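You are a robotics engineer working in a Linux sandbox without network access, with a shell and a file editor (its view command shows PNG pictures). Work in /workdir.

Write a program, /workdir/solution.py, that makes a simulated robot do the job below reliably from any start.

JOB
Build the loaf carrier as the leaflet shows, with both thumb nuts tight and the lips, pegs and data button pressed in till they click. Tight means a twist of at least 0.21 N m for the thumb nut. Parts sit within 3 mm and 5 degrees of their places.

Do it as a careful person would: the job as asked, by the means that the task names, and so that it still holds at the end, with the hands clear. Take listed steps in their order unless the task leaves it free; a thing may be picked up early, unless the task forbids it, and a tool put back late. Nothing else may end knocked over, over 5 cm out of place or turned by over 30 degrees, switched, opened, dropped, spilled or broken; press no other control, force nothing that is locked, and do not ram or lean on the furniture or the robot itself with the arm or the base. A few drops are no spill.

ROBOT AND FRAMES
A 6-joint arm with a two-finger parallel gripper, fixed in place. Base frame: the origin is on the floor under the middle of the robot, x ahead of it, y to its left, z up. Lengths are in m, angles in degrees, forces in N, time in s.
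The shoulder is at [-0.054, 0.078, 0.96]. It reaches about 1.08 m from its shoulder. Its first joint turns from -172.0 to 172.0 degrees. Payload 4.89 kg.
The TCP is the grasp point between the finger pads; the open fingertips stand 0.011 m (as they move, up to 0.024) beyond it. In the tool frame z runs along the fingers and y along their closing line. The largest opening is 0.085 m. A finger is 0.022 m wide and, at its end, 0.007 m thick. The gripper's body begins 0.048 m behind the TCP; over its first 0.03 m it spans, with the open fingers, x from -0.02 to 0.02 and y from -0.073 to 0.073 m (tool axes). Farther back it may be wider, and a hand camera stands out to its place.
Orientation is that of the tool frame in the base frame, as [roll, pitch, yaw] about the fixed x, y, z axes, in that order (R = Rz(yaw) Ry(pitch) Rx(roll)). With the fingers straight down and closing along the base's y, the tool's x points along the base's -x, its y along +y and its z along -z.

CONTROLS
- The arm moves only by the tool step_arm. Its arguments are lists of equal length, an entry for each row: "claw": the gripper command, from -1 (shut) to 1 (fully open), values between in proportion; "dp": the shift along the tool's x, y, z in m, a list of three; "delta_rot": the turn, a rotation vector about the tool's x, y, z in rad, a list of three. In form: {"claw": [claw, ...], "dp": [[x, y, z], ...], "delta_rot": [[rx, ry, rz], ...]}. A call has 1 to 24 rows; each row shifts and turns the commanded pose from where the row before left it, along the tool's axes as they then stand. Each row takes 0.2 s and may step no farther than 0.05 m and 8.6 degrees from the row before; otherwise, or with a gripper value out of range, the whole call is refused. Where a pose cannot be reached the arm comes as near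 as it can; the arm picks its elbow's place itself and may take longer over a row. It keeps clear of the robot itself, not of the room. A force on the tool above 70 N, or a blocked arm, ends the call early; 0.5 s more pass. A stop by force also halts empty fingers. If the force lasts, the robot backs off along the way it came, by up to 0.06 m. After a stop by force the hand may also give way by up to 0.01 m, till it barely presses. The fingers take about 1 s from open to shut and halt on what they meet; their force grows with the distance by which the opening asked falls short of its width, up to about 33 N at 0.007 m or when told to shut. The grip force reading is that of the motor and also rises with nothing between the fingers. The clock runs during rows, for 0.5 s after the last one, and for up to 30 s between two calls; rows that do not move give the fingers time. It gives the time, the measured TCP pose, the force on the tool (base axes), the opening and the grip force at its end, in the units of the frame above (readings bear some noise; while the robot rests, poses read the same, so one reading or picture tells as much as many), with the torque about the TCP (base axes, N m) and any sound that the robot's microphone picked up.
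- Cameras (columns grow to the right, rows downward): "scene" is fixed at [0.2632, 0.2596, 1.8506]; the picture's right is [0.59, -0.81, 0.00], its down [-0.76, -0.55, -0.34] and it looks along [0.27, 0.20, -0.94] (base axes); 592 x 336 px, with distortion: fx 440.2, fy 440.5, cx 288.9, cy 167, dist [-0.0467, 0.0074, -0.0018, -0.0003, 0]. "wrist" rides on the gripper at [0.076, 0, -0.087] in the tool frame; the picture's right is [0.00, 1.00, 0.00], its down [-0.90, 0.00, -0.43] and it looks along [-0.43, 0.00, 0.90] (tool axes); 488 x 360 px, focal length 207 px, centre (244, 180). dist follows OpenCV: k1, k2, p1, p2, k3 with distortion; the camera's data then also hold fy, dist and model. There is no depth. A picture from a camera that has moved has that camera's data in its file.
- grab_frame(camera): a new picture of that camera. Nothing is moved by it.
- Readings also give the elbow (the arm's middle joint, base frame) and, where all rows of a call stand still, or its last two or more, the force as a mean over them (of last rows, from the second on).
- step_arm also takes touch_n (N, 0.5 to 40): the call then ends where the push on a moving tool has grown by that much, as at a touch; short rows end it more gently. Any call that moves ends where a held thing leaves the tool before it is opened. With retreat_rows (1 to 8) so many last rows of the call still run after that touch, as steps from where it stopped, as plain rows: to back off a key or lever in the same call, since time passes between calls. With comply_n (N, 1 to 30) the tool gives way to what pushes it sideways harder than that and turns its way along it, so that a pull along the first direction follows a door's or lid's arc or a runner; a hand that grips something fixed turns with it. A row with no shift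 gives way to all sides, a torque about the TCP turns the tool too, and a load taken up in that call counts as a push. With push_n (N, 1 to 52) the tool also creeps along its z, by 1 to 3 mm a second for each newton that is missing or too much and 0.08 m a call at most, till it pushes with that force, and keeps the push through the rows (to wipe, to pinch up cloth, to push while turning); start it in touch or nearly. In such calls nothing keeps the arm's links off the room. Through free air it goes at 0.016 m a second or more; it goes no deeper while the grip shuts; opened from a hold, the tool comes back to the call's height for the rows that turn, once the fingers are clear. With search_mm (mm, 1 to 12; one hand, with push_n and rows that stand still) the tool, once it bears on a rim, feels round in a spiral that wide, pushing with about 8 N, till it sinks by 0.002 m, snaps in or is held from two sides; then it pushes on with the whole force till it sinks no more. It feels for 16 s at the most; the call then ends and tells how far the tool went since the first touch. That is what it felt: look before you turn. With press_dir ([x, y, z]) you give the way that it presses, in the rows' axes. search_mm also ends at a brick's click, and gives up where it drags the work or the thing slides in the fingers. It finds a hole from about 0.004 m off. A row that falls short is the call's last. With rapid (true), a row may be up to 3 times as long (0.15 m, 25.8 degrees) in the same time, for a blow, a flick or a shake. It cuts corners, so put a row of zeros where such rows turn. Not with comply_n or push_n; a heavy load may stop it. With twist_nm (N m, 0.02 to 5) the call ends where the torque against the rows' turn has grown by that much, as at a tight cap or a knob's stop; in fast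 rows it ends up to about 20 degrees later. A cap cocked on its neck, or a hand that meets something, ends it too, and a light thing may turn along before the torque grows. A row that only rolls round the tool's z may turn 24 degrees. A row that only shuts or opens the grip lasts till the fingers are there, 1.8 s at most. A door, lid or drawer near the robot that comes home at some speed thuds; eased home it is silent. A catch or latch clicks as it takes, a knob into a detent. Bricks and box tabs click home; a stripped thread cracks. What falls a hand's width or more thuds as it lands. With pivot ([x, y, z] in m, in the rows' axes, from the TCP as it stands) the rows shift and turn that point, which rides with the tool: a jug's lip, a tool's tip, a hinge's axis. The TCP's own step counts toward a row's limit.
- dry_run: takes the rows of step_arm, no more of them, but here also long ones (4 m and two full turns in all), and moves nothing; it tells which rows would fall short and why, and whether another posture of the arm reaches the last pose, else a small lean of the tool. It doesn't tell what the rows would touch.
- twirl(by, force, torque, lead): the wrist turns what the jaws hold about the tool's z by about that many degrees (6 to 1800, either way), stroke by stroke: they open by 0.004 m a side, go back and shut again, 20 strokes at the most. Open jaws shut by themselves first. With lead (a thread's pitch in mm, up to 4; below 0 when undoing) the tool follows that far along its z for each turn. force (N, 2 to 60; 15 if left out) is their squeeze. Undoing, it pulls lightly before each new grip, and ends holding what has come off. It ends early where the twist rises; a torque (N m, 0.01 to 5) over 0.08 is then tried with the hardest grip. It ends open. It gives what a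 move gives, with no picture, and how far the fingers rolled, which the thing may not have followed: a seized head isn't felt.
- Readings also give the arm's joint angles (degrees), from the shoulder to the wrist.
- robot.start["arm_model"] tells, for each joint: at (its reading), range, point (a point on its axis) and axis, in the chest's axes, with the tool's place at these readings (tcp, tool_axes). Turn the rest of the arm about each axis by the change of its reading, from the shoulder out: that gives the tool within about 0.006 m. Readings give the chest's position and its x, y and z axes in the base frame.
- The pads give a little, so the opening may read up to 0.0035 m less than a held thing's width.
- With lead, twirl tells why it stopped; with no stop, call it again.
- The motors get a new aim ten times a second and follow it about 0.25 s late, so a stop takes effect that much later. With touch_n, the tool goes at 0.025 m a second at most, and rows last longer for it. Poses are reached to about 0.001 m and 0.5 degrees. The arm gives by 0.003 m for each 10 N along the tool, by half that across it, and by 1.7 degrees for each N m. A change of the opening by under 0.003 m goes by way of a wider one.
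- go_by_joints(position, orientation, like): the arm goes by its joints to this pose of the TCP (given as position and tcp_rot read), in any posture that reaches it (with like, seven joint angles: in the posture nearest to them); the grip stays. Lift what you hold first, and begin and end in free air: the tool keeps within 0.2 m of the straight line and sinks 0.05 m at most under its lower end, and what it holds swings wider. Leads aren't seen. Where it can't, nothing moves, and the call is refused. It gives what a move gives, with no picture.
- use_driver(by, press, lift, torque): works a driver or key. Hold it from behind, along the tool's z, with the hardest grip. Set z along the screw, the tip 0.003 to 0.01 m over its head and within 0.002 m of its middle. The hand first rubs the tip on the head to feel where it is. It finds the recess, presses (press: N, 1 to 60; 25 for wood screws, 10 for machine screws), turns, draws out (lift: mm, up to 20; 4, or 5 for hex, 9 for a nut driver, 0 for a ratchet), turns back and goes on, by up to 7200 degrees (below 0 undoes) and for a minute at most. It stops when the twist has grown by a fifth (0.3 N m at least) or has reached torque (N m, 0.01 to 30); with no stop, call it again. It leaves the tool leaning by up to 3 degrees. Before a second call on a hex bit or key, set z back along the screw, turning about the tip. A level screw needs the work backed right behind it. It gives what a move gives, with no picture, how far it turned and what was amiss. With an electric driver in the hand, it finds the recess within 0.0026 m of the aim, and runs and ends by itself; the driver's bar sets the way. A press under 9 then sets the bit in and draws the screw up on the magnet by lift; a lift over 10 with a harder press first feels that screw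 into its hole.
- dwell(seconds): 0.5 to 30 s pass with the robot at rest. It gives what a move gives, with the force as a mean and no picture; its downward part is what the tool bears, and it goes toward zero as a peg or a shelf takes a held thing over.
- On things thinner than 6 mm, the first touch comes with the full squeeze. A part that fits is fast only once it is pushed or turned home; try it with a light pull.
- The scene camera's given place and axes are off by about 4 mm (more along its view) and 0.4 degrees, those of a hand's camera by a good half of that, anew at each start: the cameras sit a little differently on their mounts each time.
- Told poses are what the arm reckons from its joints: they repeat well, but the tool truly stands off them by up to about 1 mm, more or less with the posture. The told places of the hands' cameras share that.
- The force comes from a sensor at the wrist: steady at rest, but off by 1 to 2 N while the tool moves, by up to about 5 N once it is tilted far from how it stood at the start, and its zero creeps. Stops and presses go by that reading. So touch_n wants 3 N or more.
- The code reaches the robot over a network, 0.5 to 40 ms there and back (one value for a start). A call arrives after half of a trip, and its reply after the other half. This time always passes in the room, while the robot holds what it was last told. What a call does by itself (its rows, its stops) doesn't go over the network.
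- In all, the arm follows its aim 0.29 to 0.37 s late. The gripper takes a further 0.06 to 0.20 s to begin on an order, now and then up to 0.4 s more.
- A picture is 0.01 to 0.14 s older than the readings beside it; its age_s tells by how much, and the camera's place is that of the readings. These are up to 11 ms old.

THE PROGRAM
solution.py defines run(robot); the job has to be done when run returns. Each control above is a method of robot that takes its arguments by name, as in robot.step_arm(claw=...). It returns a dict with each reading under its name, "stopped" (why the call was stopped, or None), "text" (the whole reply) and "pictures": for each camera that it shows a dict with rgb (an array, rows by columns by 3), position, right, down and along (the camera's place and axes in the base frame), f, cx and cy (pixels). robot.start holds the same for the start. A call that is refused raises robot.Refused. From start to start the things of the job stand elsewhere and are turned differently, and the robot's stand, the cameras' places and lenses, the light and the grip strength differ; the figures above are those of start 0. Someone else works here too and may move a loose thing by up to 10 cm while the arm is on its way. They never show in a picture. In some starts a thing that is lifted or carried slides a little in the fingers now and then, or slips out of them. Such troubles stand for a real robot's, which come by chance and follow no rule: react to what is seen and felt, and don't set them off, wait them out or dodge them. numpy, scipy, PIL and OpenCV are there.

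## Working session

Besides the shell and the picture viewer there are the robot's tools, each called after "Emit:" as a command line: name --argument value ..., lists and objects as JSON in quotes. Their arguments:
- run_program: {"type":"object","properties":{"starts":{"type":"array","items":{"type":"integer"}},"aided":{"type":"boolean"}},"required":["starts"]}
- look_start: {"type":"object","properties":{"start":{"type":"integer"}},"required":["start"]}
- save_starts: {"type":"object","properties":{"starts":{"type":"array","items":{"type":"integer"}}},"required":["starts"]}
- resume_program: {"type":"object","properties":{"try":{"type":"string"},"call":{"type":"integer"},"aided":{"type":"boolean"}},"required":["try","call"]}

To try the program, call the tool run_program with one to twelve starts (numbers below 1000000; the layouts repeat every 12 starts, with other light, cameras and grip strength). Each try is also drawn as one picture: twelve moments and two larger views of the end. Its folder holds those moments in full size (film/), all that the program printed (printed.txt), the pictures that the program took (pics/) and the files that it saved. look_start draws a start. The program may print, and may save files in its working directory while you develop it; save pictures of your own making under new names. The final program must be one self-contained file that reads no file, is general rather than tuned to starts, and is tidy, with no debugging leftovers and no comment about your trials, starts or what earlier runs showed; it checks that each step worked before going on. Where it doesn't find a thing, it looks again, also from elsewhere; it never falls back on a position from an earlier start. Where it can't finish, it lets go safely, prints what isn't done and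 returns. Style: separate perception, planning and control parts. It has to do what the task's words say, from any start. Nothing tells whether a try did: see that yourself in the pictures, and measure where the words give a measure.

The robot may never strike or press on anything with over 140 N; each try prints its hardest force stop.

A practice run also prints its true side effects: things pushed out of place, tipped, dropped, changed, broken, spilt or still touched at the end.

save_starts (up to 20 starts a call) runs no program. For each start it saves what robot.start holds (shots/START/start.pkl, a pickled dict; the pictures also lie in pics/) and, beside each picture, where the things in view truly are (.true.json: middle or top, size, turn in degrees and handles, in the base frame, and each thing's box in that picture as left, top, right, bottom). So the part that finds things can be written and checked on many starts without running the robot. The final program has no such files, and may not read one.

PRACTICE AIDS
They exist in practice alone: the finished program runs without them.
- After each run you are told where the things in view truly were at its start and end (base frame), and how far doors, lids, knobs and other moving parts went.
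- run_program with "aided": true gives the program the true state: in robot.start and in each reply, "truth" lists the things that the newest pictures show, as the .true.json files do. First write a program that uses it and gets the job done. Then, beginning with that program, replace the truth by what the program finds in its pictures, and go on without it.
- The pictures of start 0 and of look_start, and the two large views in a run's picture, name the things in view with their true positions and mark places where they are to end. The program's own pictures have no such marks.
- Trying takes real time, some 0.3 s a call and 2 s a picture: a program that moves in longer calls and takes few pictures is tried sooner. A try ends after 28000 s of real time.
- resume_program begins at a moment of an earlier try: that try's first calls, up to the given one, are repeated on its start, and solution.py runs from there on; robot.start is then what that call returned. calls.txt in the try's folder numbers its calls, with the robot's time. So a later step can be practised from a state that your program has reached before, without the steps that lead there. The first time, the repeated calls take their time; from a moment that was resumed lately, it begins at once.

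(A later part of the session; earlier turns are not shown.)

```bash
cd /workdir && sed -n 1,62p src/40_find.py; cat src/60_grasps.py
```

```text
# ======================================================================
# Perception, part 2: finding things by their colours and outlines
# ======================================================================

UNKNOWN, GREEN, LIGHT, GREY, DARK, RED, YELLOW, BLUE, OTHER = range(9)
COLOURS = {'floor': [LIGHT], 'rail': [LIGHT, BLUE], 'rod rack': [GREY], 'leaflet': [LIGHT],
           'plate rack': [GREY], 'rest': [GREY, DARK], 'lip': [LIGHT],
           'divider': [BLUE], 'end plate': [LIGHT], 'rod': [GREY, DARK, LIGHT, OTHER],
           'nut': [DARK], 'peg': [RED], 'button': [YELLOW]}

# Spots that tell which way up a part lies: (spot, a point beside it, normal, whether they differ).
MARKS = {'lip': [((x, y, z), (x, 0.7 * y, z), unit((x, 0, z - 0.008)), x == 0) for y in (-PIN_Y, PIN_Y)
                 for x, z in ((0, 0), (0, 0.016), (-0.007, 0.008), (0.007, 0.008))],
         'nut': [mark for x in (-0.006, 0.006) for mark in
                 (((x, 0, 0), (2.1 * x, 0, NUT_BOSS), -Z, True),
                  ((1.2 * x, 0, NUT_HEIGHT), (2 * x, 0, NUT_HEIGHT), Z, False))],
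         'peg': [((0, 0, -STUB), (0, 0.007, 0), -Z, True), ((0, 0, 0.028), (0, 0.005, 0.028), Z, False)],
         'button': [((0, 0, -STUB), (0, 0.009, 0), -Z, True), ((0, 0, 0.016), (0, 0.007, 0.016), Z, False)]}


def shades(view):
    """Red over green, blue over green, and green itself, all as logarithms."""
    red, green, blue = cv2.split(np.log(cv2.GaussianBlur(view.rgb.astype(np.float32), (0, 0), 0.8) + 4))
    return np.dstack([red - green, blue - green, green])


class Palette:
    """Names the colours of pixels, taking the bench's green as the reference."""

    def __init__(self, views):
        values = np.vstack([shades(v)[~v.hand_mask()][::7] for v in views])
        self.bench = np.median(values[(values[:, 0] < -0.08) & (values[:, 1] < -0.04)], axis=0)

    def of(self, view):
        if view.colours is None:
            red, blue, light = np.moveaxis(shades(view) - self.bench, 2, 0)
            neutral = np.hypot(red - 0.27, blue - 0.13) < 0.15
            view.colours = np.select(
                [view.hand_mask(), np.hypot(red, blue) < 0.13, neutral & (light > 0.16),
                 neutral & (light > -0.38), neutral, (blue < -0.3) & (red > 0.2), red > 0.6,
                 blue > 0.3], [UNKNOWN, GREEN, LIGHT, GREY, DARK, YELLOW, RED, BLUE],
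                OTHER).astype(np.uint8)
        return view.colours

    def unexplained(self, view, known):
        """The colours, without what the known things account for or may hide."""
        colours = self.of(view).copy()
        for thing in known:
            solids = thing.solids(view).grown(0.012 if thing.kind == 'leaflet' else 0.0025)
            own = np.isin(colours, COLOURS[thing.kind]) | (thing.kind == 'leaflet')
            tall = solids.frames[:, 2, 3] > LOW + 0.015
            colours[view.cover(solids.subset(~tall)) & own] = OTHER
            colours[view.cover(solids.subset(tall)) & own] = UNKNOWN
        return colours

    def at(self, view, points, blockers):
        """The colours at some points; UNKNOWN for those that are hidden."""
        pixels, depth = view.project(points)
        keep = view.inside(pixels, depth)
        keep[keep] = ~blockers.hide(view.eye, points[keep])
        found = np.full(len(points), UNKNOWN)
        found[keep] = self.of(view)[tuple(np.round(pixels[keep]).astype(int).T[::-1])]
# ======================================================================
# Planning, part 2: how to hold a part and how to put it in its place
# ======================================================================

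BACK_OFF = 0.045        # the straight way along the fingers to and from a part
PULL_OUT = 0.018        # the straight lift that frees a part from its rack
HOVER = 0.02            # height of the last look over the entry
RELEASE = 0.004         # how far each finger opens to let go
ROD_OPENING = 0.03      # the opening with which a tie rod is approached
SIGHT_SLANT = 6.0       # degrees between the fingers and the middle of the camera's free view

Hold = namedtuple('Hold', 'cost tool width lean')
Pick = namedtuple('Pick', 'cost tool opening spin')
Site = namedtuple('Site', 'base goals entry')       # goals are poses on a base thing, if any
Drop = namedtuple('Drop', 'cost goal spin')
Move = namedtuple('Move', 'cost thing pick hold site')


def _holds(anchors, closings, width, bites, lean_cost, approach=-Z):
    """Tool poses in a part's frame. The pads close on an anchor and reach past it by a bite."""
    leans = [0] + [k * a for a in (7, 15, 25, 35, 45, 55, 70, 90, 120, 135, 150) for k in (1, -1)]
    holds = []
    for (anchor, cost), y, lean, bite in itertools.product(anchors, closings, leans + [180], bites):
        z = turn(y, lean) @ approach
        tcp = np.array(anchor) - z * (fingertip_z(width) - bite)
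        cost += lean_cost * abs(lean) + 300 * (bites[0] - bite)
        holds.append(Hold(cost, pose(tcp, np.stack([np.cross(y, z), y, z], 1)), width,
                          angle_between(z, -Z)))
    return holds


HOLDS = {kind: sorted(holds, key=lambda h: h.cost) for kind, holds in {
    'lip': _holds([((0, y, 0.009), 100 * abs(y)) for y in (0, -0.015, 0.015, -0.03, 0.03)],
                  [X], 0.014, (0.006, 0.003, 0.0, -0.003), 0.05)
    + _holds([((0, y, 0.008), 3) for y in (-0.03, 0.03)], [Z], 0.016, (0.0, -0.003), 0.02, -X),
    'divider': _holds([((0, 0, 0.056), 0), ((-0.024, 0, 0.05), 1), ((0.024, 0, 0.05), 1)],
                      [Y], 0.01, (0.012, 0.006), 0.02)
    + _holds([((0, 0, 0.042), 5)], [X], 0.08, (0.0, -0.003, -0.006), 0.02),
    'end plate': _holds([((0.009, 0, 0.096), 0), ((-0.004, 0, 0.098), 0.4), ((0.045, 0, 0.098), 1.5),
                         ((-0.046, 0, 0.056), 3), ((-0.053, 0, 0.063), 5), ((0, 0, 0.07), 4)],
                        [Y, -Y], 0.016, (0.016, 0.011, 0.006), 0.015)
    + [h for side in (Y, -Y) for h in
       _holds([((-0.04, 0, 0.038), 6)], [Z, -Z], 0.076, (0.0, -0.003), 0.02, side)],
    'rod': _holds([((0, 0, 0.098), 0), ((0, 0, 0.07), 2)], [Y], 0.012,
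                  (0.014, 0.005, 0.0, -0.003, -0.005), 0.05),
    'rail': _holds([((0, y, 0.004), 100 * abs(y)) for y in (0, -0.02, 0.02)],
                   [X], 0.04, (0.008, 0.004, 0.002), 0.1),
    'nut': _holds([((0, 0, 0.013), 0)], [Y], 0.032, (0.006, 0.003, 0.0, -0.003), 0.05),
    'peg': _holds([((0, 0, 0.0205), 0)], [Y], 0.02, (0.0175, 0.008, 0.004, 0.001), 0.05),
    'button': _holds([((0, 0, 0.009), 0)], [Y], 0.024, (0.006, 0.003, 0.0), 0.05),
}.items()}


@lru_cache(maxsize=None)
def symmetries(kind):
    """The motions, in a part's frame, that leave it as it is."""
    spins = range(0, 360, 15) if kind in ROUND else (0,) if kind == 'end plate' else (0, 180)
    ends = [np.eye(4)] + [pose((0, 0, RAIL_Z), turn(X, 180))] * (kind == 'rod')
    return np.array([pose(R=turn(Z, a)) @ end for end in ends for a in spins])


def backed(tool, by=BACK_OFF):
    return shifted(tool, -by * tool[:3, 2])


def aligned(grip, hold):
    """A part's pose in the tool frame once the closing pads have squared and centred it."""
    anchor = apply(hold.tool, PINCH)
    R = rotation_between(grip[:3, :3] @ hold.tool[:3, 1], Y) @ grip[:3, :3]
    return pose(apply(grip, anchor) * (1, 0, 1) - R @ anchor, R)


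def frame_of(site):
    return site.base.T if site.base else np.eye(4)


def from_above(tools, sideways):
    """Tells which tool poses point downward enough, with their closing line about level."""
    return (tools[..., 2, 2] < -0.3) & (np.abs(tools[..., 2, 1]) < sideways)


class Planner:
    """Chooses grasps and places among the things as they are believed to stand."""

    def __init__(self, chain, things):
        self.chain, self.things = chain, things

    def space(self, opening, load=None, without=()):
        return Space(self.chain, [t for t in self.things if t not in without], opening, load)

    def vantage(self, space, target, distance, yaw, lean):
        """A pose from which the camera sees a target, along a line that leans toward `yaw`."""
        changes = sorted(itertools.product((0, 1, 2, 4), (0, 1, -1, 2, -2, 4, -4), (0, 1, -1, 2, 3)),
                         key=lambda c: np.abs(c).sum())
        for farther, swing, slant in changes:
            R = facing(yaw + 20 * swing, lean + 12 * slant - SIGHT_SLANT)
            sight = facing(yaw + 20 * swing, lean + 12 * slant)[:, 2]
            tool = pose(target - (distance + 0.04 * farther) * sight - R @ CAMERA_AT, R)
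            if self.chain.spare(tool)[0] > 0.012 and space.clearance(tool, 0.03) >= 0.03:
                return tool
        return None

    def _strain(self, tools, lift):
        """A cost for poses near the end of the arm's reach (infinite beyond it), and a
        small one that keeps the last joint near the middle of its range."""
        q, spare = self.chain.joints(tools)
        for by in (-BACK_OFF * tools[:, :3, 2], lift * Z):
            moved = tools.copy()
            moved[:, :3, 3] += by
            spare = np.minimum(spare, self.chain.spare(moved))
        cost = 150 * np.maximum(0.02 - spare, 0) + 0.1 * np.abs(q[:, 5])
        cost += 3 * np.maximum(np.abs(q[:, 5]) - 2.6, 0)
        return np.where(spare > LEAST_SPARE, cost, np.inf)

    @staticmethod
    def _tightness(space, tool, way):
        """A cost for little room round the hand at a pose and on its way; infinite for none."""
        if space.clearance(tool, 0.001, False) < 0.001:
            return np.inf
        least = 0.008
        for T in [shifted(tool, 0.005 * Z)] + way:
            least = space.clearance(T, least, False)
            if least < 0.0012:
                return np.inf
        return 5 * (1 - least / 0.008) ** 2

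    def pick(self, thing, hold, bound=np.inf, skews=(0,)):
        """The best way to come at a thing for a given hold, or None."""
        spins = symmetries(thing.kind)
        spins = spins[from_above(thing.T @ spins @ hold.tool, 0.65)]
        options = [(turned(T, Z, skew, apply(T, PINCH)), skew, S)
                   for S, T in zip(spins, thing.T @ spins @ hold.tool) for skew in skews]
        if not options:
            return None
        costs = self._strain(np.array([T for T, *_ in options]), PULL_OUT)
        costs += [0.25 * abs(skew) + 0.3 * (1 + T[2, 2]) + 3 * abs(T[2, 1]) for T, skew, _ in options]
        if costs.min() >= bound:
            return None
        best, own = None, thing.solids()
        most = (FULL_OPENING - hold.width) / 2
        margins = sorted({min(m, most) for m in (0.016, 0.011, 0.008, 0.005, 0.003)}, reverse=True)
        shut = self.space(hold.width, without=[thing])
        for i in np.argsort(costs):
            tool, skew, spin = options[i]
            if costs[i] >= bound:
                break
            if any(shut.clearance(shifted(tool, h * Z), 0.001) < 0.001 for h in (0, PULL_OUT)):
                continue
            way = [backed(tool, by) for by in (0.015, 0.03, BACK_OFF)]
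            for margin in margins:
                if margin > 0.008 and not skew:
                    continue
                space = shut.opened(hold.width + 2 * margin)
                room = min(space.hand.clearance(T, own, 0.008) for T in (tool, way[0]))
                cost = costs[i] + 3 * (1 - room / 0.008) ** 2 if room > 0.002 else np.inf
                if cost < bound:
                    cost += self._tightness(space, tool, way)
                if cost < bound:
                    bound, best = cost, Pick(cost, tool, hold.width + 2 * margin, spin)
        return best

    def _drops(self, kind, grip, site):
        """The tool poses within reach that put a held part on a goal, cheapest first."""
        spins = symmetries(kind)
        tools = frame_of(site) @ np.array(site.goals)[:, None] @ spins @ inverse(grip)
        index = np.argwhere(from_above(tools, 0.2))
        tools = tools[tuple(index.T)]
        costs = self._strain(tools, site.entry + HOVER) + 0.01 * index[:, 0]
        costs += 3 * np.abs(tools[:, 2, 1])
        return [(tools[i], Drop(costs[i], site.goals[index[i, 0]], spins[index[i, 1]]))
                for i in np.argsort(costs) if np.isfinite(costs[i])]

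    def drop(self, thing, grip, width, site, bound=np.inf):
        """The best way to put a thing, held with a grip, on one of a site's goals; or None."""
        shut, best = self.space(width, without=[thing]), None
        space = shut.opened(min(width + 2 * RELEASE, FULL_OPENING))
        for tool, option in self._drops(thing.kind, grip, site):
            if option.cost >= bound:
                break
            if shut.clearance(tool, 0.001) >= 0.001:
                way = [backed(tool, by) for by in (0.02, BACK_OFF)]
                way += [shifted(tool, h * Z) for h in np.arange(site.entry + HOVER, 0.01, -0.03)]
                cost = option.cost + self._tightness(space, tool, way)
                if cost < bound:
                    bound, best = cost, option._replace(cost=cost)
        return best

    def move(self, thing, site, max_lean=180, skews=(0,), bound=np.inf):
        """The cheapest way to take a thing to a site, or None."""
        best = None
        for hold in HOLDS[thing.kind] if site.goals else ():
            if hold.cost >= bound - 0.3:
                break
            grip = inverse(hold.tool)
            if (hold.lean > max_lean + 0.1 or id(hold) in thing.failed
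                    or not self._drops(thing.kind, grip, site)):
                continue
            pick = self.pick(thing, hold, bound - hold.cost, skews)
            drop = pick and self.drop(thing, grip, hold.width, site, bound - hold.cost - pick.cost)
            if drop:
                bound = hold.cost + pick.cost + drop.cost
                best = Move(bound, thing, pick, hold, site)
        return best

    def reach_for(self, point, opening, bite, leans, without=()):
        """A pose with room round it whose fingertips reach past a point by a bite, or None."""
        space, outward = self.space(opening, without=without), heading(point - self.chain.base)
        for lean, swing in itertools.product(leans, (0, 30, -30, 60, -60, 90, -90, 135, -135)):
            R = facing(outward + swing, lean)
            tool = pose(point + (bite - fingertip_z(opening)) * R[:, 2], R)
            way = [backed(tool, by) for by in (0.015, 0.03, BACK_OFF)]
            if self._strain(tool[None], 0)[0] < 2 and self._tightness(space, tool, way) < 1.5:
                return tool
        return None

    def pull(self, scene, rod, shift):
        """A pose that takes the floor by a tie rod, as low as there is room for the pull."""
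        beside = self.space(ROD_OPENING, without=[scene.floor] + scene.mounted())
        for height, lean in itertools.product((0.03, 0.06, 0.134), (0, 15, 30, 45)):
            tool = self.reach_for(apply(scene.floor.T, rod + height * Z), ROD_OPENING, 0.008, [lean])
            if tool is not None and beside.passes(Space.line(tool, shifted(tool, shift)), 0.004):
                return tool
        return None

    def over_nut(self, T, yaw=None):
        """The pose that turns a nut at T."""
        yaw = heading(T[:3, 3] - self.chain.base) if yaw is None else yaw
        return pose(apply(T, HOLDS['nut'][0].tool[:3, 3]), facing(yaw))
```

```bash
cd /workdir && cat src/65_strategy.py src/70_arm.py
```

```text
# ======================================================================
# Planning, part 3: what to move next, and where to
# ======================================================================

MAX_LEAN = {'lip': 35, 'divider': 45, 'end plate': 55, 'rod': 55, 'rail': 15, 'nut': 0,
            'peg': 55, 'button': 55}
EASY = 4.0              # the cost of a move that is not worth preparing for
SKEWS = (0, 5, -5, 10, -10, 15, -15, 20, -20, 30, -30)
GYRATION = 0.044        # m^2; how the floor shares a pull between sliding and turning

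Drag = namedtuple('Drag', 'rod shift poses')


def rank(thing):
    """The quarter turns that a part needs to be upright; half a turn more if it leans."""
    up = thing.T[2, :3]
    if thing.kind in ROUND:
        up = np.array([np.hypot(*up[:2]), 0, abs(up[2]) if thing.kind == 'rod' else up[2]])
    angle, turns = min((angle_between(up, way), turns) for way, turns in RESTS[thing.kind] + [(Z, 0)])
    return turns + 0.5 * (angle > 6)


def dragged(T, point, shift, step=0.004):
    """The floor's poses while one of its points is pulled along a straight line."""
    count = int(np.linalg.norm(shift) / step) + 1
    for _ in range(count):
        side = np.cross(Z, T[:3, :3] @ point)
        spin = side @ shift / count / (GYRATION + side @ side)
        T = shifted(turned(T, Z, np.degrees(spin)), shift / count - spin * side)
        yield T


class Strategy:
    """Decides on the next move."""

    def __init__(self, planner, scene):
        self.planner, self.scene, self.chain = planner, scene, planner.chain

    @staticmethod
    def carrier(scene, kind):
        return Site(scene.floor, scene.free_places(kind), ENTRY[kind])

    def toward_carrier(self, kind):
        """A move that mounts a part of a kind or prepares for that; None if there is none."""
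        site, hard = self.carrier(self.scene, kind), []
        things = sorted(self.scene.loose(kind), key=lambda t: (len(t.failed), rank(t), self._far(t.p)))
        for thing in self.scene.loose(*PLACES):
            if inside_rim(self.scene.floor, thing.middle[:2]) > -0.003 and thing.middle[2] > LOW:
                move = thing.kind == kind and self._mounting(thing, site) or self.parking(thing)
                if move:
                    return move
        for thing in things:
            move = self._mounting(thing, site)
            if move and move.cost < EASY:
                return move
            hard += [move] if move else []
        best = min(hard, key=lambda m: m.cost, default=None)
        if best and best.cost < 2 * EASY:
            return best
        in_the_way = (other for thing in things for other in self.burdens(thing) or self.neighbours(thing))
        return (next(filter(None, map(self.parking, in_the_way)), None) or best
                or next(filter(None, map(self.parking, things)), None))

    def _mounting(self, thing, site):
        if self.burdens(thing) or (thing.kind == 'nut' and rank(thing)):
            return None
        return self.planner.move(thing, site, MAX_LEAN[thing.kind])

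    def _far(self, point):
        return np.linalg.norm((point - self.chain.base)[:2])

    def _small(self, without):
        return [t for t in self.scene.loose('lip', 'rod', *STUBBY) if t is not without]

    def burdens(self, thing):
        """The small parts that lie on a thing."""
        lifted = Thing(thing.kind, shifted(thing.T, 0.006 * Z))
        return [t for t in self._small(thing) if t.middle[2] > thing.middle[2]
                and overlap(t, [lifted]) > overlap(t, [thing]) + 0.0015]

    def neighbours(self, thing):
        """The small parts so near a thing that they may be in the fingers' way."""
        return [t for t in self._small(thing) if t.kind != 'rod'
                and thing.solids().distance(apply(t.T, t.shape.skin)).min() < 0.025]

    # ---- setting parts aside --------------------------------------------

    def parking(self, thing):
        """A move to a place where a part is easier to take, or None."""
        for skews, site in itertools.product(((0,), SKEWS), self.parking_sites(thing)):
            move = self.planner.move(thing, site, skews=skews)
            if move:
                return move
        return None

    def parking_sites(self, thing):
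        """Empty slots of its rack, then free spots of the bench; the more upright the sooner."""
        rack, slots = self.scene.free_slots(thing.kind)
        near = [T for T in slots if self._far(apply(rack.T, T[:3, 3])) < max(0.88, self._far(thing.p) - 0.09)]
        sites = [Site(rack, near, min(ENTRY[thing.kind], 0.012))] if near else []
        spots = self.free_spots(thing)
        for turns in range(3 if thing.grip is not None else int(np.ceil(rank(thing))) + 1):
            ups = [up for up, r in RESTS[thing.kind] if r == turns]
            goals = [resting(thing.kind, up, spot, yaw) for spot in spots for up in ups
                     for yaw in ((0,) if is_upright_round(thing.kind, up) else range(0, 360, 45))]
            if turns:
                goals = list(itertools.islice((T for T in goals if self._can_right(thing, T)), 8))
            sites += [Site(None, goals, 0.0)] if goals else []
        return sites

    def _can_right(self, thing, T):
        """Tells whether a part that rests at T can be taken with the lean for a quarter turn."""
        there = Thing(thing.kind, T)
        planner = Planner(self.chain, [t for t in self.scene.things if t is not thing])
        holds = [h for h in HOLDS[thing.kind] if abs(h.lean - 45) < 1 or rank(there) > 1]
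        return any(planner.pick(there, hold, EASY) for hold in holds[:40])

    def free_spots(self, thing, least=0.02):
        """Spots of the bench within easy reach that have room round them now and later."""
        scene = self.scene
        size = np.linalg.norm(thing.shape.skin - thing.shape.middle, axis=1).max()
        points = scene.bench.mean(axis=0)[0] + grid((0.6, 0.02), (1.0, 0.02))
        reach = np.linalg.norm(points - self.chain.base[:2], axis=1)
        points = points[(reach > 0.36) & (reach < 0.78)]
        points = points[[within(scene.bench, p) > size + 0.035 for p in points]]
        solids = Solids.join([t.solids() for t in scene.things if t is not thing] + [self.swept()])
        room = np.min([solids.distance(np.column_stack([points, np.full(len(points), z)]))
                       for z in (LOW, LOW + 0.05)], axis=0) - size
        merit = np.minimum(room, 0.09) - 0.04 * np.linalg.norm(points - thing.middle[:2], axis=1)
        spots = []
        for i in np.argsort(-merit):
            if room[i] > least and len(spots) < 4 and all(np.linalg.norm(points[i] - s) > 0.06
                                                          for s in spots):
                spots.append(points[i])
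        return spots

    def emptiest_spot(self, thing):
        return next(iter(self.free_spots(thing, -1.0)), thing.middle[:2])

    # ---- looking ahead --------------------------------------------------

    def _upright_reach(self, point):
        return self.chain.spare(pose(point, facing(heading(point - self.chain.base))))[0]

    def _nut_reach(self, floor):
        """The reach to spare for turning each nut from straight above."""
        return [self._upright_reach(apply(floor, np.add(p, (0, 0, 0.03 + BACK_OFF)))) for p in PLACES['nut']]

    def drag(self):
        """How to pull the floor by a tie rod till both are within reach; None if they are."""
        floor = self.scene.floor
        now = self._nut_reach(floor.T)
        if min(now) > 0.006:
            return None
        rod = np.array(PLACES['nut'][np.argmin(now)]) * (1, 1, 0)
        fixed = Solids.join(t.solids() for t in self.scene.loose(*FIXTURES[1:], 'rest'))
        rim = floor.shape.solids.subset([0]).skin(0.01)
        wanted = min(0.006, fixed.distance(apply(floor.T, rim)).min() - 0.001)
        best, least = None, np.inf
        for angle in range(100, 261, 10):
            way, poses = floor.T[:3, :3] @ turn(Z, angle) @ X, []
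            for T in dragged(floor.T, rod, 0.14 * way):
                if fixed.distance(apply(T, rim)).min() < wanted:
                    break
                poses.append(T)
                shift, spin = gap(floor.T, T)
                cost = shift + 0.002 * spin + 20 * max(0.013 - min(self._nut_reach(T)), 0)
                if cost < least:
                    best, least = Drag(rod, apply(T, rod) - apply(floor.T, rod), list(poses)), cost
        return best

    def swept(self):
        """The room that the floor takes up on its way to where it is to end."""
        drag, plate = self.drag(), SHAPES['floor'].solids.subset([0])
        return Solids.join(plate.moved(T) for T in (drag.poses if drag else ()))

    def in_floors_way(self):
        swept = self.swept()
        return [t for t in self._small(None) if t.p[2] < LOW - 0.002
                and swept.distance(apply(t.T, t.shape.skin)).min() < 0.012]

    def shut_in_later(self, thing):
        """Tells whether a nut, peg or button will be hard to mount once the fence stands."""
        kinds = ('lip', 'divider', 'end plate', 'rod', 'rail')
        later = Scene([t for t in self.scene.things if t.kind not in kinds and t.place is None])
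        for kind in kinds:
            later.things += [Thing(kind, self.scene.floor.T @ pose(p)) for p in PLACES[kind]]
        planner, site = Planner(self.chain, later.things), self.carrier(later, thing.kind)
        if rank(thing) and thing.kind == 'nut':
            site = Site(None, [resting('nut', Z, spot) for spot in self.free_spots(thing)], 0.0)
            return planner.move(thing, site, bound=2 * EASY) is None
        return planner.move(thing, site, MAX_LEAN[thing.kind], bound=1.5 * EASY) is None


# ======================================================================
# Control, part 1: the arm
# ======================================================================

class Trouble(Exception):
    """A step has not gone as planned; `where` is a point that is worth another look."""

    def __init__(self, what, where=None):
        super().__init__(what)
        self.where = where


class Arm:
    """Turns poses into rows, and keeps track of the pose that the arm has been told."""

    def __init__(self, robot):
        self.robot = robot
        self.heard = ''
        self.held = None            # the width of what the fingers should be holding
        self._read(robot.start)
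        self.aim = self.tool
        self.order_opening(self.opening)

    def order_opening(self, opening):
        """Sets the opening that goes with the next rows."""
        self.claw = float(np.clip(2 * opening / FULL_OPENING - 1, -1, 1))

    def _read(self, reply):
        R = Rotation.from_euler('xyz', reply['tcp_rot'], degrees=True).as_matrix()
        self.tool = pose(reply['position'], R)
        self.force, self.torque = np.array(reply['force']), np.array(reply['torque'])
        self.opening = reply['width']
        self.heard += f" {reply.get('heard', '')}"
        return reply.get('stopped') or ('out of reach' if 'out of reach' in reply['text'] else None)

    def _rows(self, poses):
        steps = np.array([difference(a, b) for a, b in zip([self.aim] + poses, poses)])
        return {'claw': [self.claw] * len(poses), 'dp': steps[:, :3].tolist(),
                'delta_rot': steps[:, 3:].tolist()}

    def _thinned(self, path, stride):
        """As few poses of a dense path as the rows allow, with a gentle start and end."""
        rows, last = [], self.aim
        for i, T in enumerate(path):
            to_go = gap(T, path[-1])[0]
            limit = min(stride, 0.012 * (len(rows) + 1), 0.012 + 0.5 * to_go)
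            ahead = gap(last, path[i + 1]) if i + 1 < len(path) else (np.inf, np.inf)
            if ahead[0] > limit or ahead[1] > 8.4:
                rows.append(T)
                last = T
        return rows

    def run(self, poses, **options):
        """Runs one row per pose. Returns why the arm stopped early, or None."""
        for i in range(0, len(poses), 24):
            chunk = poses[i:i + 24]
            stop = self._read(self.robot.step_arm(**self._rows(chunk), **options))
            if stop and "on the row's line" in stop:
                way = chunk[-1][:3, 3] - self.aim[:3, 3]
                share = (self.tool[:3, 3] - self.aim[:3, 3]) @ way / max(way @ way, 1e-8)
                self.aim = blend(self.aim, chunk[-1], share)
            else:
                self.aim = self.tool if stop or 'push_n' in options else chunk[-1]
            if self.held and self.opening < self.held - 0.003:
                raise Trouble('a part has slipped in the fingers', self.tool[:3, 3])
            if stop:
                return stop
        return None

    def follow(self, path):
        rows = self._thinned(path, 0.045)
        return self.run(rows + rows[-1:] * 2)

    def straight(self, goal, step=0.01, rest=0, **options):
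        distance, angle = gap(self.aim, goal)
        count = int(max(distance / step, angle / 8)) + 1
        rows = [blend(self.aim, goal, s) for s in np.linspace(0, 1, count + 1)[1:]]
        return self.run(rows + rows[-1:] * rest, **options)

    def level_with(self, z):
        return shifted(self.aim, (z - self.aim[2, 3]) * Z)

    def resync(self):
        """At rest in free air the tool stands where it has been told to."""
        distance, angle = gap(self.aim, self.tool)
        if distance > 0.002 or angle > 1.0:
            self.aim = self.tool

    def settle(self, goal):
        """Goes to a pose close by and corrects the aim once, as the joints stick a little."""
        self.straight(goal, rest=1)
        distance, angle = gap(self.tool, goal)
        if distance > 0.0005 or angle > 0.25:
            self.straight(nudged(self.aim, 0.8 * difference(self.tool, goal)), rest=1)

    def set_opening(self, opening):
        self.held = None
        self.order_opening(opening)
        self.run([self.aim])

    def twirl(self, degrees, torque):
        """Turns a nut. Tells whether the twist has risen to the torque."""
        stop = self._read(self.robot.twirl(by=degrees, lead=PITCH * np.sign(degrees), torque=torque))
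        self.aim = self.tool
        self.order_opening(self.opening)
        return bool(stop) and 'rose to the torque' in stop
```

```bash
cd /workdir && cat src/75_hand.py
```

```text
# ======================================================================
# Control, part 2: fitting a held part by feel
# ======================================================================

INSIDE = 0.004          # a part that has come this near to its seat has found its hole
GIVE = 3000.0           # N/m along the tool; twice that across it
PROBES = {'peg': (7, 20), 'button': (7, 20), 'rail': (8, 14, 20)}
ON_THREAD = 0.0105      # a nut that stands lower than this is past the end of its rod
RAIL_BLOCKED = 0.33     # N m about the TCP when one end of the rail bears on a tie rod


def pecks(pitch, count):
    """Offsets on a honeycomb, nearest first; the first coordinate is the less certain one."""
    points = [(i + j / 2, 0.866 * j) for i in range(-5, 6) for j in range(-3, 4)]
    return pitch * np.array(sorted(points, key=lambda p: np.hypot(p[0] / 1.5, p[1]))[:count])


class Fitter:
    """Brings a held part down to its seat; `seat` is the tool's pose once it is there."""

    def __init__(self, arm, thing, seat, entry):
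        self.arm, self.thing, self.seat, self.entry = arm, thing, seat, entry
        self.goal = seat @ thing.grip
        self.free = arm.force

    @property
    def height(self):
        return self.arm.tool[2, 3] - self.seat[2, 3]

    def lower(self, height, force, step=0.002):
        """Goes down to a height over the seat, or till it pushes with a force."""
        return self.arm.straight(self.arm.level_with(self.seat[2, 3] + height), step, touch_n=force)

    def push(self, height, forces):
        """Pushes down with rising forces, giving way sideways. Tells whether it got to a height."""
        for force in forces:
            self.lower(height - 0.003 - force / GIVE, force)
            if self.height < height + INSIDE:
                return True
            self.give_way()
        return False

    def give_way(self):
        sideways = (self.arm.force - self.free) * (1, 1, 0)
        if np.linalg.norm(sideways) > 3:
            self.arm.straight(shifted(self.arm.aim, sideways / (2 * GIVE)))

    def around(self, pitch, count):
        """Poses round the present one, on a level."""
        closing = unit(self.arm.aim[:3, 1] * (1, 1, 0))
        return [shifted(self.arm.aim, a * np.cross(closing, Z) + b * closing)
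                for a, b in pecks(pitch, count)]

    def feel(self, starts, attempt):
        """Makes an attempt from one pose after the other, till one of them works."""
        arm = self.arm
        for i, start in enumerate(starts):
            if i:
                arm.straight(arm.level_with(start[2, 3]), 0.006)
                arm.straight(start)
            if attempt():
                return
        raise Trouble(f'the {self.thing.kind} does not go in', self.goal[:3, 3])

    def line_up(self, tool):
        self.arm.settle(tool)
        self.free = self.arm.force

    def set_down(self):
        """Stands the part on a flat surface."""
        self.arm.straight(shifted(self.seat, 0.01 * Z))
        self.lower(-0.012, 4)
        if self.height > 0.008:
            raise Trouble('something is in the way', self.goal[:3, 3])

    def insert(self):
        kind = self.thing.kind
        if kind == 'rail':
            self.thread_rail()
        else:
            self.line_up(shifted(self.seat, (self.entry + 0.004) * Z))
        forces = PROBES.get(kind, (7, 10))
        if kind == 'nut':
            self.feel(self.around(0.0012, 9), self.roll_on)
        elif self.entry == TIE_TOP:
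            self.thread_plate(forces)
        else:
            self.feel(self.around(0.0016, 7 if kind == 'rail' else 13), lambda: self.push(0, forces))

    def click(self):
        """Presses ever harder till the part clicks. Tells whether it has."""
        for force in (15, 25, 33):
            if 'snap' not in self.arm.heard:
                self.lower(-0.003 - force / GIVE, force)
        return 'snap' in self.arm.heard

    def roll_on(self):
        """Rolls a nut, pushing lightly, till it sinks to where the thread takes it."""
        arm = self.arm
        self.lower(0.003, 4)
        axis = apply(arm.aim, self.thing.grip[:3, 3])
        arm.run([turned(arm.aim, Z, -8 * k, axis) for k in range(1, 12)], push_n=5)
        return self.height < ON_THREAD

    def thread_plate(self, forces):
        """Puts an end plate over its tie rod, slides it down and swings it on to the dowel."""
        arm = self.arm
        self.feel(self.around(0.0012, 13), lambda: self.push(self.entry - 0.011, forces))
        for force in (8, 11, 14, 18):
            if not self.lower(DOWEL_HEIGHT + 0.004, force, 0.005):
                break
            self.give_way()
        else:
            raise Trouble('the end plate jams on its tie rod', self.goal[:3, 3])
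        rod = apply(self.goal, (FENCE_X, 0, 0))
        self.feel([turned(arm.aim, Z, swing, rod) for swing in (0, 0.8, -0.8, 1.6, -1.6, 2.6, -2.6)],
                  lambda: self.push(0, forces))

    def thread_rail(self):
        """Puts the rail over the tie rods, one end after the other. An end that bears on
        its rod shows as a torque, long before the force is large enough to be felt."""
        arm, across, along = self.arm, self.goal[:3, 0], self.goal[:3, 1]
        end = apply(self.goal, (0, END_Y, 0))

        def slanted(tool, drop):
            return turned(tool, across, np.degrees(drop / (2 * END_Y)), end + self.entry * Z)

        def sinks(pose_at):
            free, start = arm.torque @ across, arm.aim
            for depth in (0.003, 0.005, 0.007, 0.009):
                arm.run([pose_at(start, depth)])
                if abs(arm.torque @ across - free) > RAIL_BLOCKED:
                    return False
            return True

        self.line_up(slanted(shifted(self.seat, (self.entry + 0.003) * Z), -0.009))
        self.feel([shifted(arm.aim, a * across + b * along) for a, b in pecks(0.0009, 23)],
                  lambda: sinks(lambda tool, depth: shifted(tool, -depth * Z)))
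        self.feel([shifted(turned(arm.aim, Z, np.degrees(a / (2 * END_Y)), end), 0.4 * b * along)
                   for a, b in pecks(0.0009, 23)], lambda: sinks(slanted))


# ======================================================================
# Control, part 3: taking, carrying and fastening parts
# ======================================================================

TIGHT = 0.3             # N m
NUT_OPENING = 0.048


class Hand:
    """Moves about the scene and works on it, checking each step."""

    def __init__(self, arm, eyes, planner, scene):
        self.arm, self.eyes, self.planner, self.scene = arm, eyes, planner, scene
        self.load = self.site = None
        self.views, self.tries = [], 0

    def space(self, opening=None):
        return self.planner.space(self.arm.opening if opening is None else opening, self.load)

    def go(self, goal, opening=None):
        """Goes to a pose round all that is known, opening or shutting empty fingers meanwhile."""
        arm, space = self.arm, self.space(opening)
        if opening is not None and space.clearance(arm.aim, 0.005) < 0.004:
            self.rise()
        path = space.route(arm.aim, goal)
        if path is None:
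            self.rise()
            path = space.route(arm.aim, goal)
        if path is None:
            raise Trouble('there is no free way')
        if opening is not None:
            arm.order_opening(opening)
        if arm.follow(path):
            raise Trouble('the arm was stopped on its way', arm.tool[:3, 3])
        arm.resync()

    def rise(self, by=0.05):
        goal = self.space().raised(self.arm.aim, self.arm.aim[2, 3] + by)
        if goal is not None:
            self.arm.straight(goal, 0.012)

    def back_off(self):
        self.arm.aim = self.arm.tool
        self.arm.straight(backed(self.arm.aim), 0.012, rest=2)

    def close_on(self, tool, width, name, slack=0.003):
        """Comes in along the fingers and shuts them on something of a given width."""
        arm, opening = self.arm, self.arm.opening
        arm.straight(backed(tool, 0.034))
        arm.straight(tool, 0.005, touch_n=8)
        fault = 'out of reach or blocked' if gap(arm.tool, tool)[0] > 0.003 else None
        if not fault:
            arm.set_opening(0.0)
            fault = None if -0.004 < arm.opening - width < slack else 'not between the fingers'
        if fault:
            arm.set_opening(opening)
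            self.back_off()
            raise Trouble(f'the {name} is {fault}', tool[:3, 3])

    # ---- carrying -------------------------------------------------------

    def carry(self, move):
        self.take(move.thing, move.pick, move.hold)
        self.deliver(move.site)

    def take(self, thing, pick, hold):
        arm, eyes = self.arm, self.eyes
        thing.T = thing.T @ pick.spin
        relative = inverse(thing.T) @ pick.tool
        self.go(backed(pick.tool), pick.opening)
        if eyes.track(thing, [eyes.look()]) < thing.doubt:
            thing.doubt *= 0.7
            raise Trouble(f'the {thing.kind} does not look as expected', thing.middle)
        thing.failed.add(id(hold))
        skew = angle_between(relative[:3, 1], hold.tool[:3, 1])
        self.close_on(thing.T @ relative, hold.width, thing.kind, 0.003 + 0.0006 * skew)
        thing.grip = aligned(inverse(arm.tool) @ thing.T, hold)
        self.load, self.site, self.tries = thing, None, 0
        arm.held = min(hold.width, arm.opening)
        arm.straight(shifted(arm.aim, PULL_OUT * Z), 0.006, rest=2)
        self.views = [eyes.look()]
        eyes.in_hand(thing, self.views)

    def deliver(self, site):
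        """Puts the held part on one of a site's goals and lets it go."""
        arm, thing, self.site = self.arm, self.load, site
        drop = self.hover(site)
        goal = frame_of(site) @ drop.goal @ drop.spin
        fitter = Fitter(arm, thing, goal @ inverse(thing.grip), site.entry)
        mounting, arm.heard, clicked = site.base is self.scene.floor, '', False
        try:
            fitter.insert() if site.entry else fitter.set_down()
            if mounting and thing.kind in SNAPS:
                clicked = fitter.click()
                if not clicked and not self.tries and fitter.height < 0.001:
                    raise Trouble(f'the {thing.kind} does not click', goal[:3, 3])
        except Trouble:
            arm.held = None
            arm.straight(arm.level_with(fitter.seat[2, 3] + site.entry + HOVER), 0.008)
            raise
        self.let_go(goal)
        if mounting:
            self.scene.mount(thing, drop.goal, clicked)
        if mounting and thing.kind == 'nut':
            return self.tighten(thing)
        self.back_off()
        if mounting:
            self.check_seat(thing)
        elif self.eyes.track(thing, [self.eyes.look()]) < GOOD_MATCH:
            raise Trouble(f'the {thing.kind} has not stayed as it was put', thing.middle)

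    def hover(self, site):
        """Holds the part over its goal, and looks at both till they are as expected."""
        thing, eyes = self.load, self.eyes
        for _ in range(4):
            drop = self.planner.drop(thing, thing.grip, self.arm.opening, site)
            if drop is None:
                raise Trouble(f'the {thing.kind} cannot be put down as it is held')

            def over():
                seat = frame_of(site) @ drop.goal @ drop.spin @ inverse(thing.grip)
                return shifted(seat, (site.entry + HOVER) * Z)

            self.go(over())
            self.views.append(eyes.look())
            if eyes.in_hand(thing, self.views[-3:]):
                del self.views[:-1]
            if site.base is self.scene.floor:
                self.check_floor(self.views[-1])
            distance, angle = gap(over(), self.arm.tool)
            if distance < 0.006 and angle < 3:
                return drop
        raise Trouble(f'the {thing.kind} keeps moving in the fingers')

    def let_go(self, at):
        self.arm.set_opening(self.arm.opening + 2 * RELEASE)
        self.arm.aim = self.arm.tool
        self.load.T, self.load.grip, self.load.failed = at, None, set()
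        self.load = None

    def put_down(self, point):
        """Lowers the part as it is held over a point of the bench, and lets go at the touch."""
        arm, thing = self.arm, self.load
        R = turn(Z, heading(point - self.planner.chain.base[:2]) - heading(-arm.aim[:3, 0]))
        R = R @ arm.aim[:3, :3]
        low = thing.shape.extent(R @ thing.grip[:3, :3])[0][2] + (R @ thing.grip[:3, 3])[2]
        self.go(pose((*point, BENCH_Z + 0.06 - min(low, -0.03)), R))
        arm.straight(arm.level_with(BENCH_Z), 0.004, touch_n=4)
        self.let_go(arm.tool @ thing.grip)
        self.back_off()
        raise Trouble(f'the {thing.kind} has been put down unsteadily', thing.middle)

    def take_stock(self):
        """After a setback: finds out whether the part is still held, and strikes it off if not."""
        arm = self.arm
        if self.load:
            arm.held = None
            arm.run([arm.aim] * 3)
            if arm.opening > 0.004:
                arm.held = arm.opening
            else:
                self.scene.things.remove(self.load)
                self.load = None
        arm.resync()

    # ---- checking and fastening -----------------------------------------

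    def check_floor(self, view):
        if self.eyes.track_floor([view]) < FLOOR_MATCH:
            raise Trouble('the floor is not where it was', self.scene.floor.p)

    def height_of(self, thing):
        """How far a mounted part stands over its seat."""
        view = self.eyes.look()
        self.check_floor(view)
        height = self.eyes.height(thing, [view])
        if height is None:
            raise Trouble(f'the {thing.kind} is not seen in its place', thing.middle)
        return height

    def check_seat(self, thing):
        if self.height_of(thing) > SEATED and thing.kind not in SNAPS:
            thing.fast = False

    def fasten(self, thing):
        if thing.kind == 'nut':
            above = self.planner.over_nut(shifted(thing.T, 0.007 * Z))
            self.go(backed(above), NUT_OPENING)
            self.tighten(thing)
        else:
            self.press(thing)

    def press(self, thing):
        """Presses a part home with the shut fingertips. If it will not go, it counts as loose."""
        arm = self.arm
        top = apply(thing.T, (0, 0, thing.shape.skin[:, 2].max()))
        tool = self.planner.reach_for(top + 0.008 * Z, 0.0, 0.0, (0, 15, 30), without=[thing])
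        if tool is None:
            raise Trouble(f'the {thing.kind} cannot be pressed')
        self.go(shifted(tool, 0.03 * Z), 0.0)
        arm.heard, force = '', 38 if thing.kind in SNAPS else 12
        arm.straight(shifted(tool, -(0.011 + force / GIVE) * Z), 0.003, touch_n=force)
        arm.straight(shifted(tool, 0.04 * Z), rest=2)
        height = self.height_of(thing)
        thing.fast = 'snap' in arm.heard or height < (SEATED / 2 if thing.kind in SNAPS else SEATED)
        if not thing.fast:
            thing.place, thing.T = None, shifted(thing.T, height * Z)

    def tighten(self, nut):
        """Screws a nut down from its rod's end till the twist rises and it sits on the rail."""
        arm, tight = self.arm, False
        arm.set_opening(NUT_OPENING)
        try:
            for _ in range(8):
                height = self.height_of(nut)
                if tight and height < SEATED:
                    nut.fast = True
                    return
                tool = self.planner.over_nut(shifted(nut.T, height * Z), heading(-arm.aim[:3, 0]))
                if gap(arm.tool, tool)[0] > 0.01 and arm.straight(backed(tool, 0.004), 0.005, touch_n=8):
                    break
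                arm.settle(tool)
                if tight:
                    arm.twirl(-270, 2 * TIGHT)
                tight = arm.twirl(1800, TIGHT)
            raise Trouble('the nut does not get tight', nut.middle)
        finally:
            last_joint = np.degrees(self.planner.chain.joints(arm.aim)[0][0, 5])
            arm.straight(turned(backed(arm.aim), Z, 0.15 * last_joint), rest=1)

    def pull_floor(self, drag):
        """Takes the floor by a tie rod and slides it over the bench."""
        arm, floor = self.arm, self.scene.floor
        tool = self.planner.pull(self.scene, drag.rod, drag.shift)
        if tool is None:
            raise Trouble('the tie rod cannot be taken')
        relative = inverse(floor.T) @ tool
        self.go(backed(tool), ROD_OPENING)
        self.check_floor(self.eyes.look())
        self.close_on(floor.T @ relative, 0.008, 'tie rod')
        before = arm.tool[:3, 3]
        arm.straight(shifted(arm.aim, drag.shift), 0.004, touch_n=35)
        *_, after = dragged(floor.T, drag.rod, (arm.tool[:3, 3] - before) * (1, 1, 0))
        self.scene.set_floor(after)
        arm.set_opening(ROD_OPENING)
        self.back_off()
```

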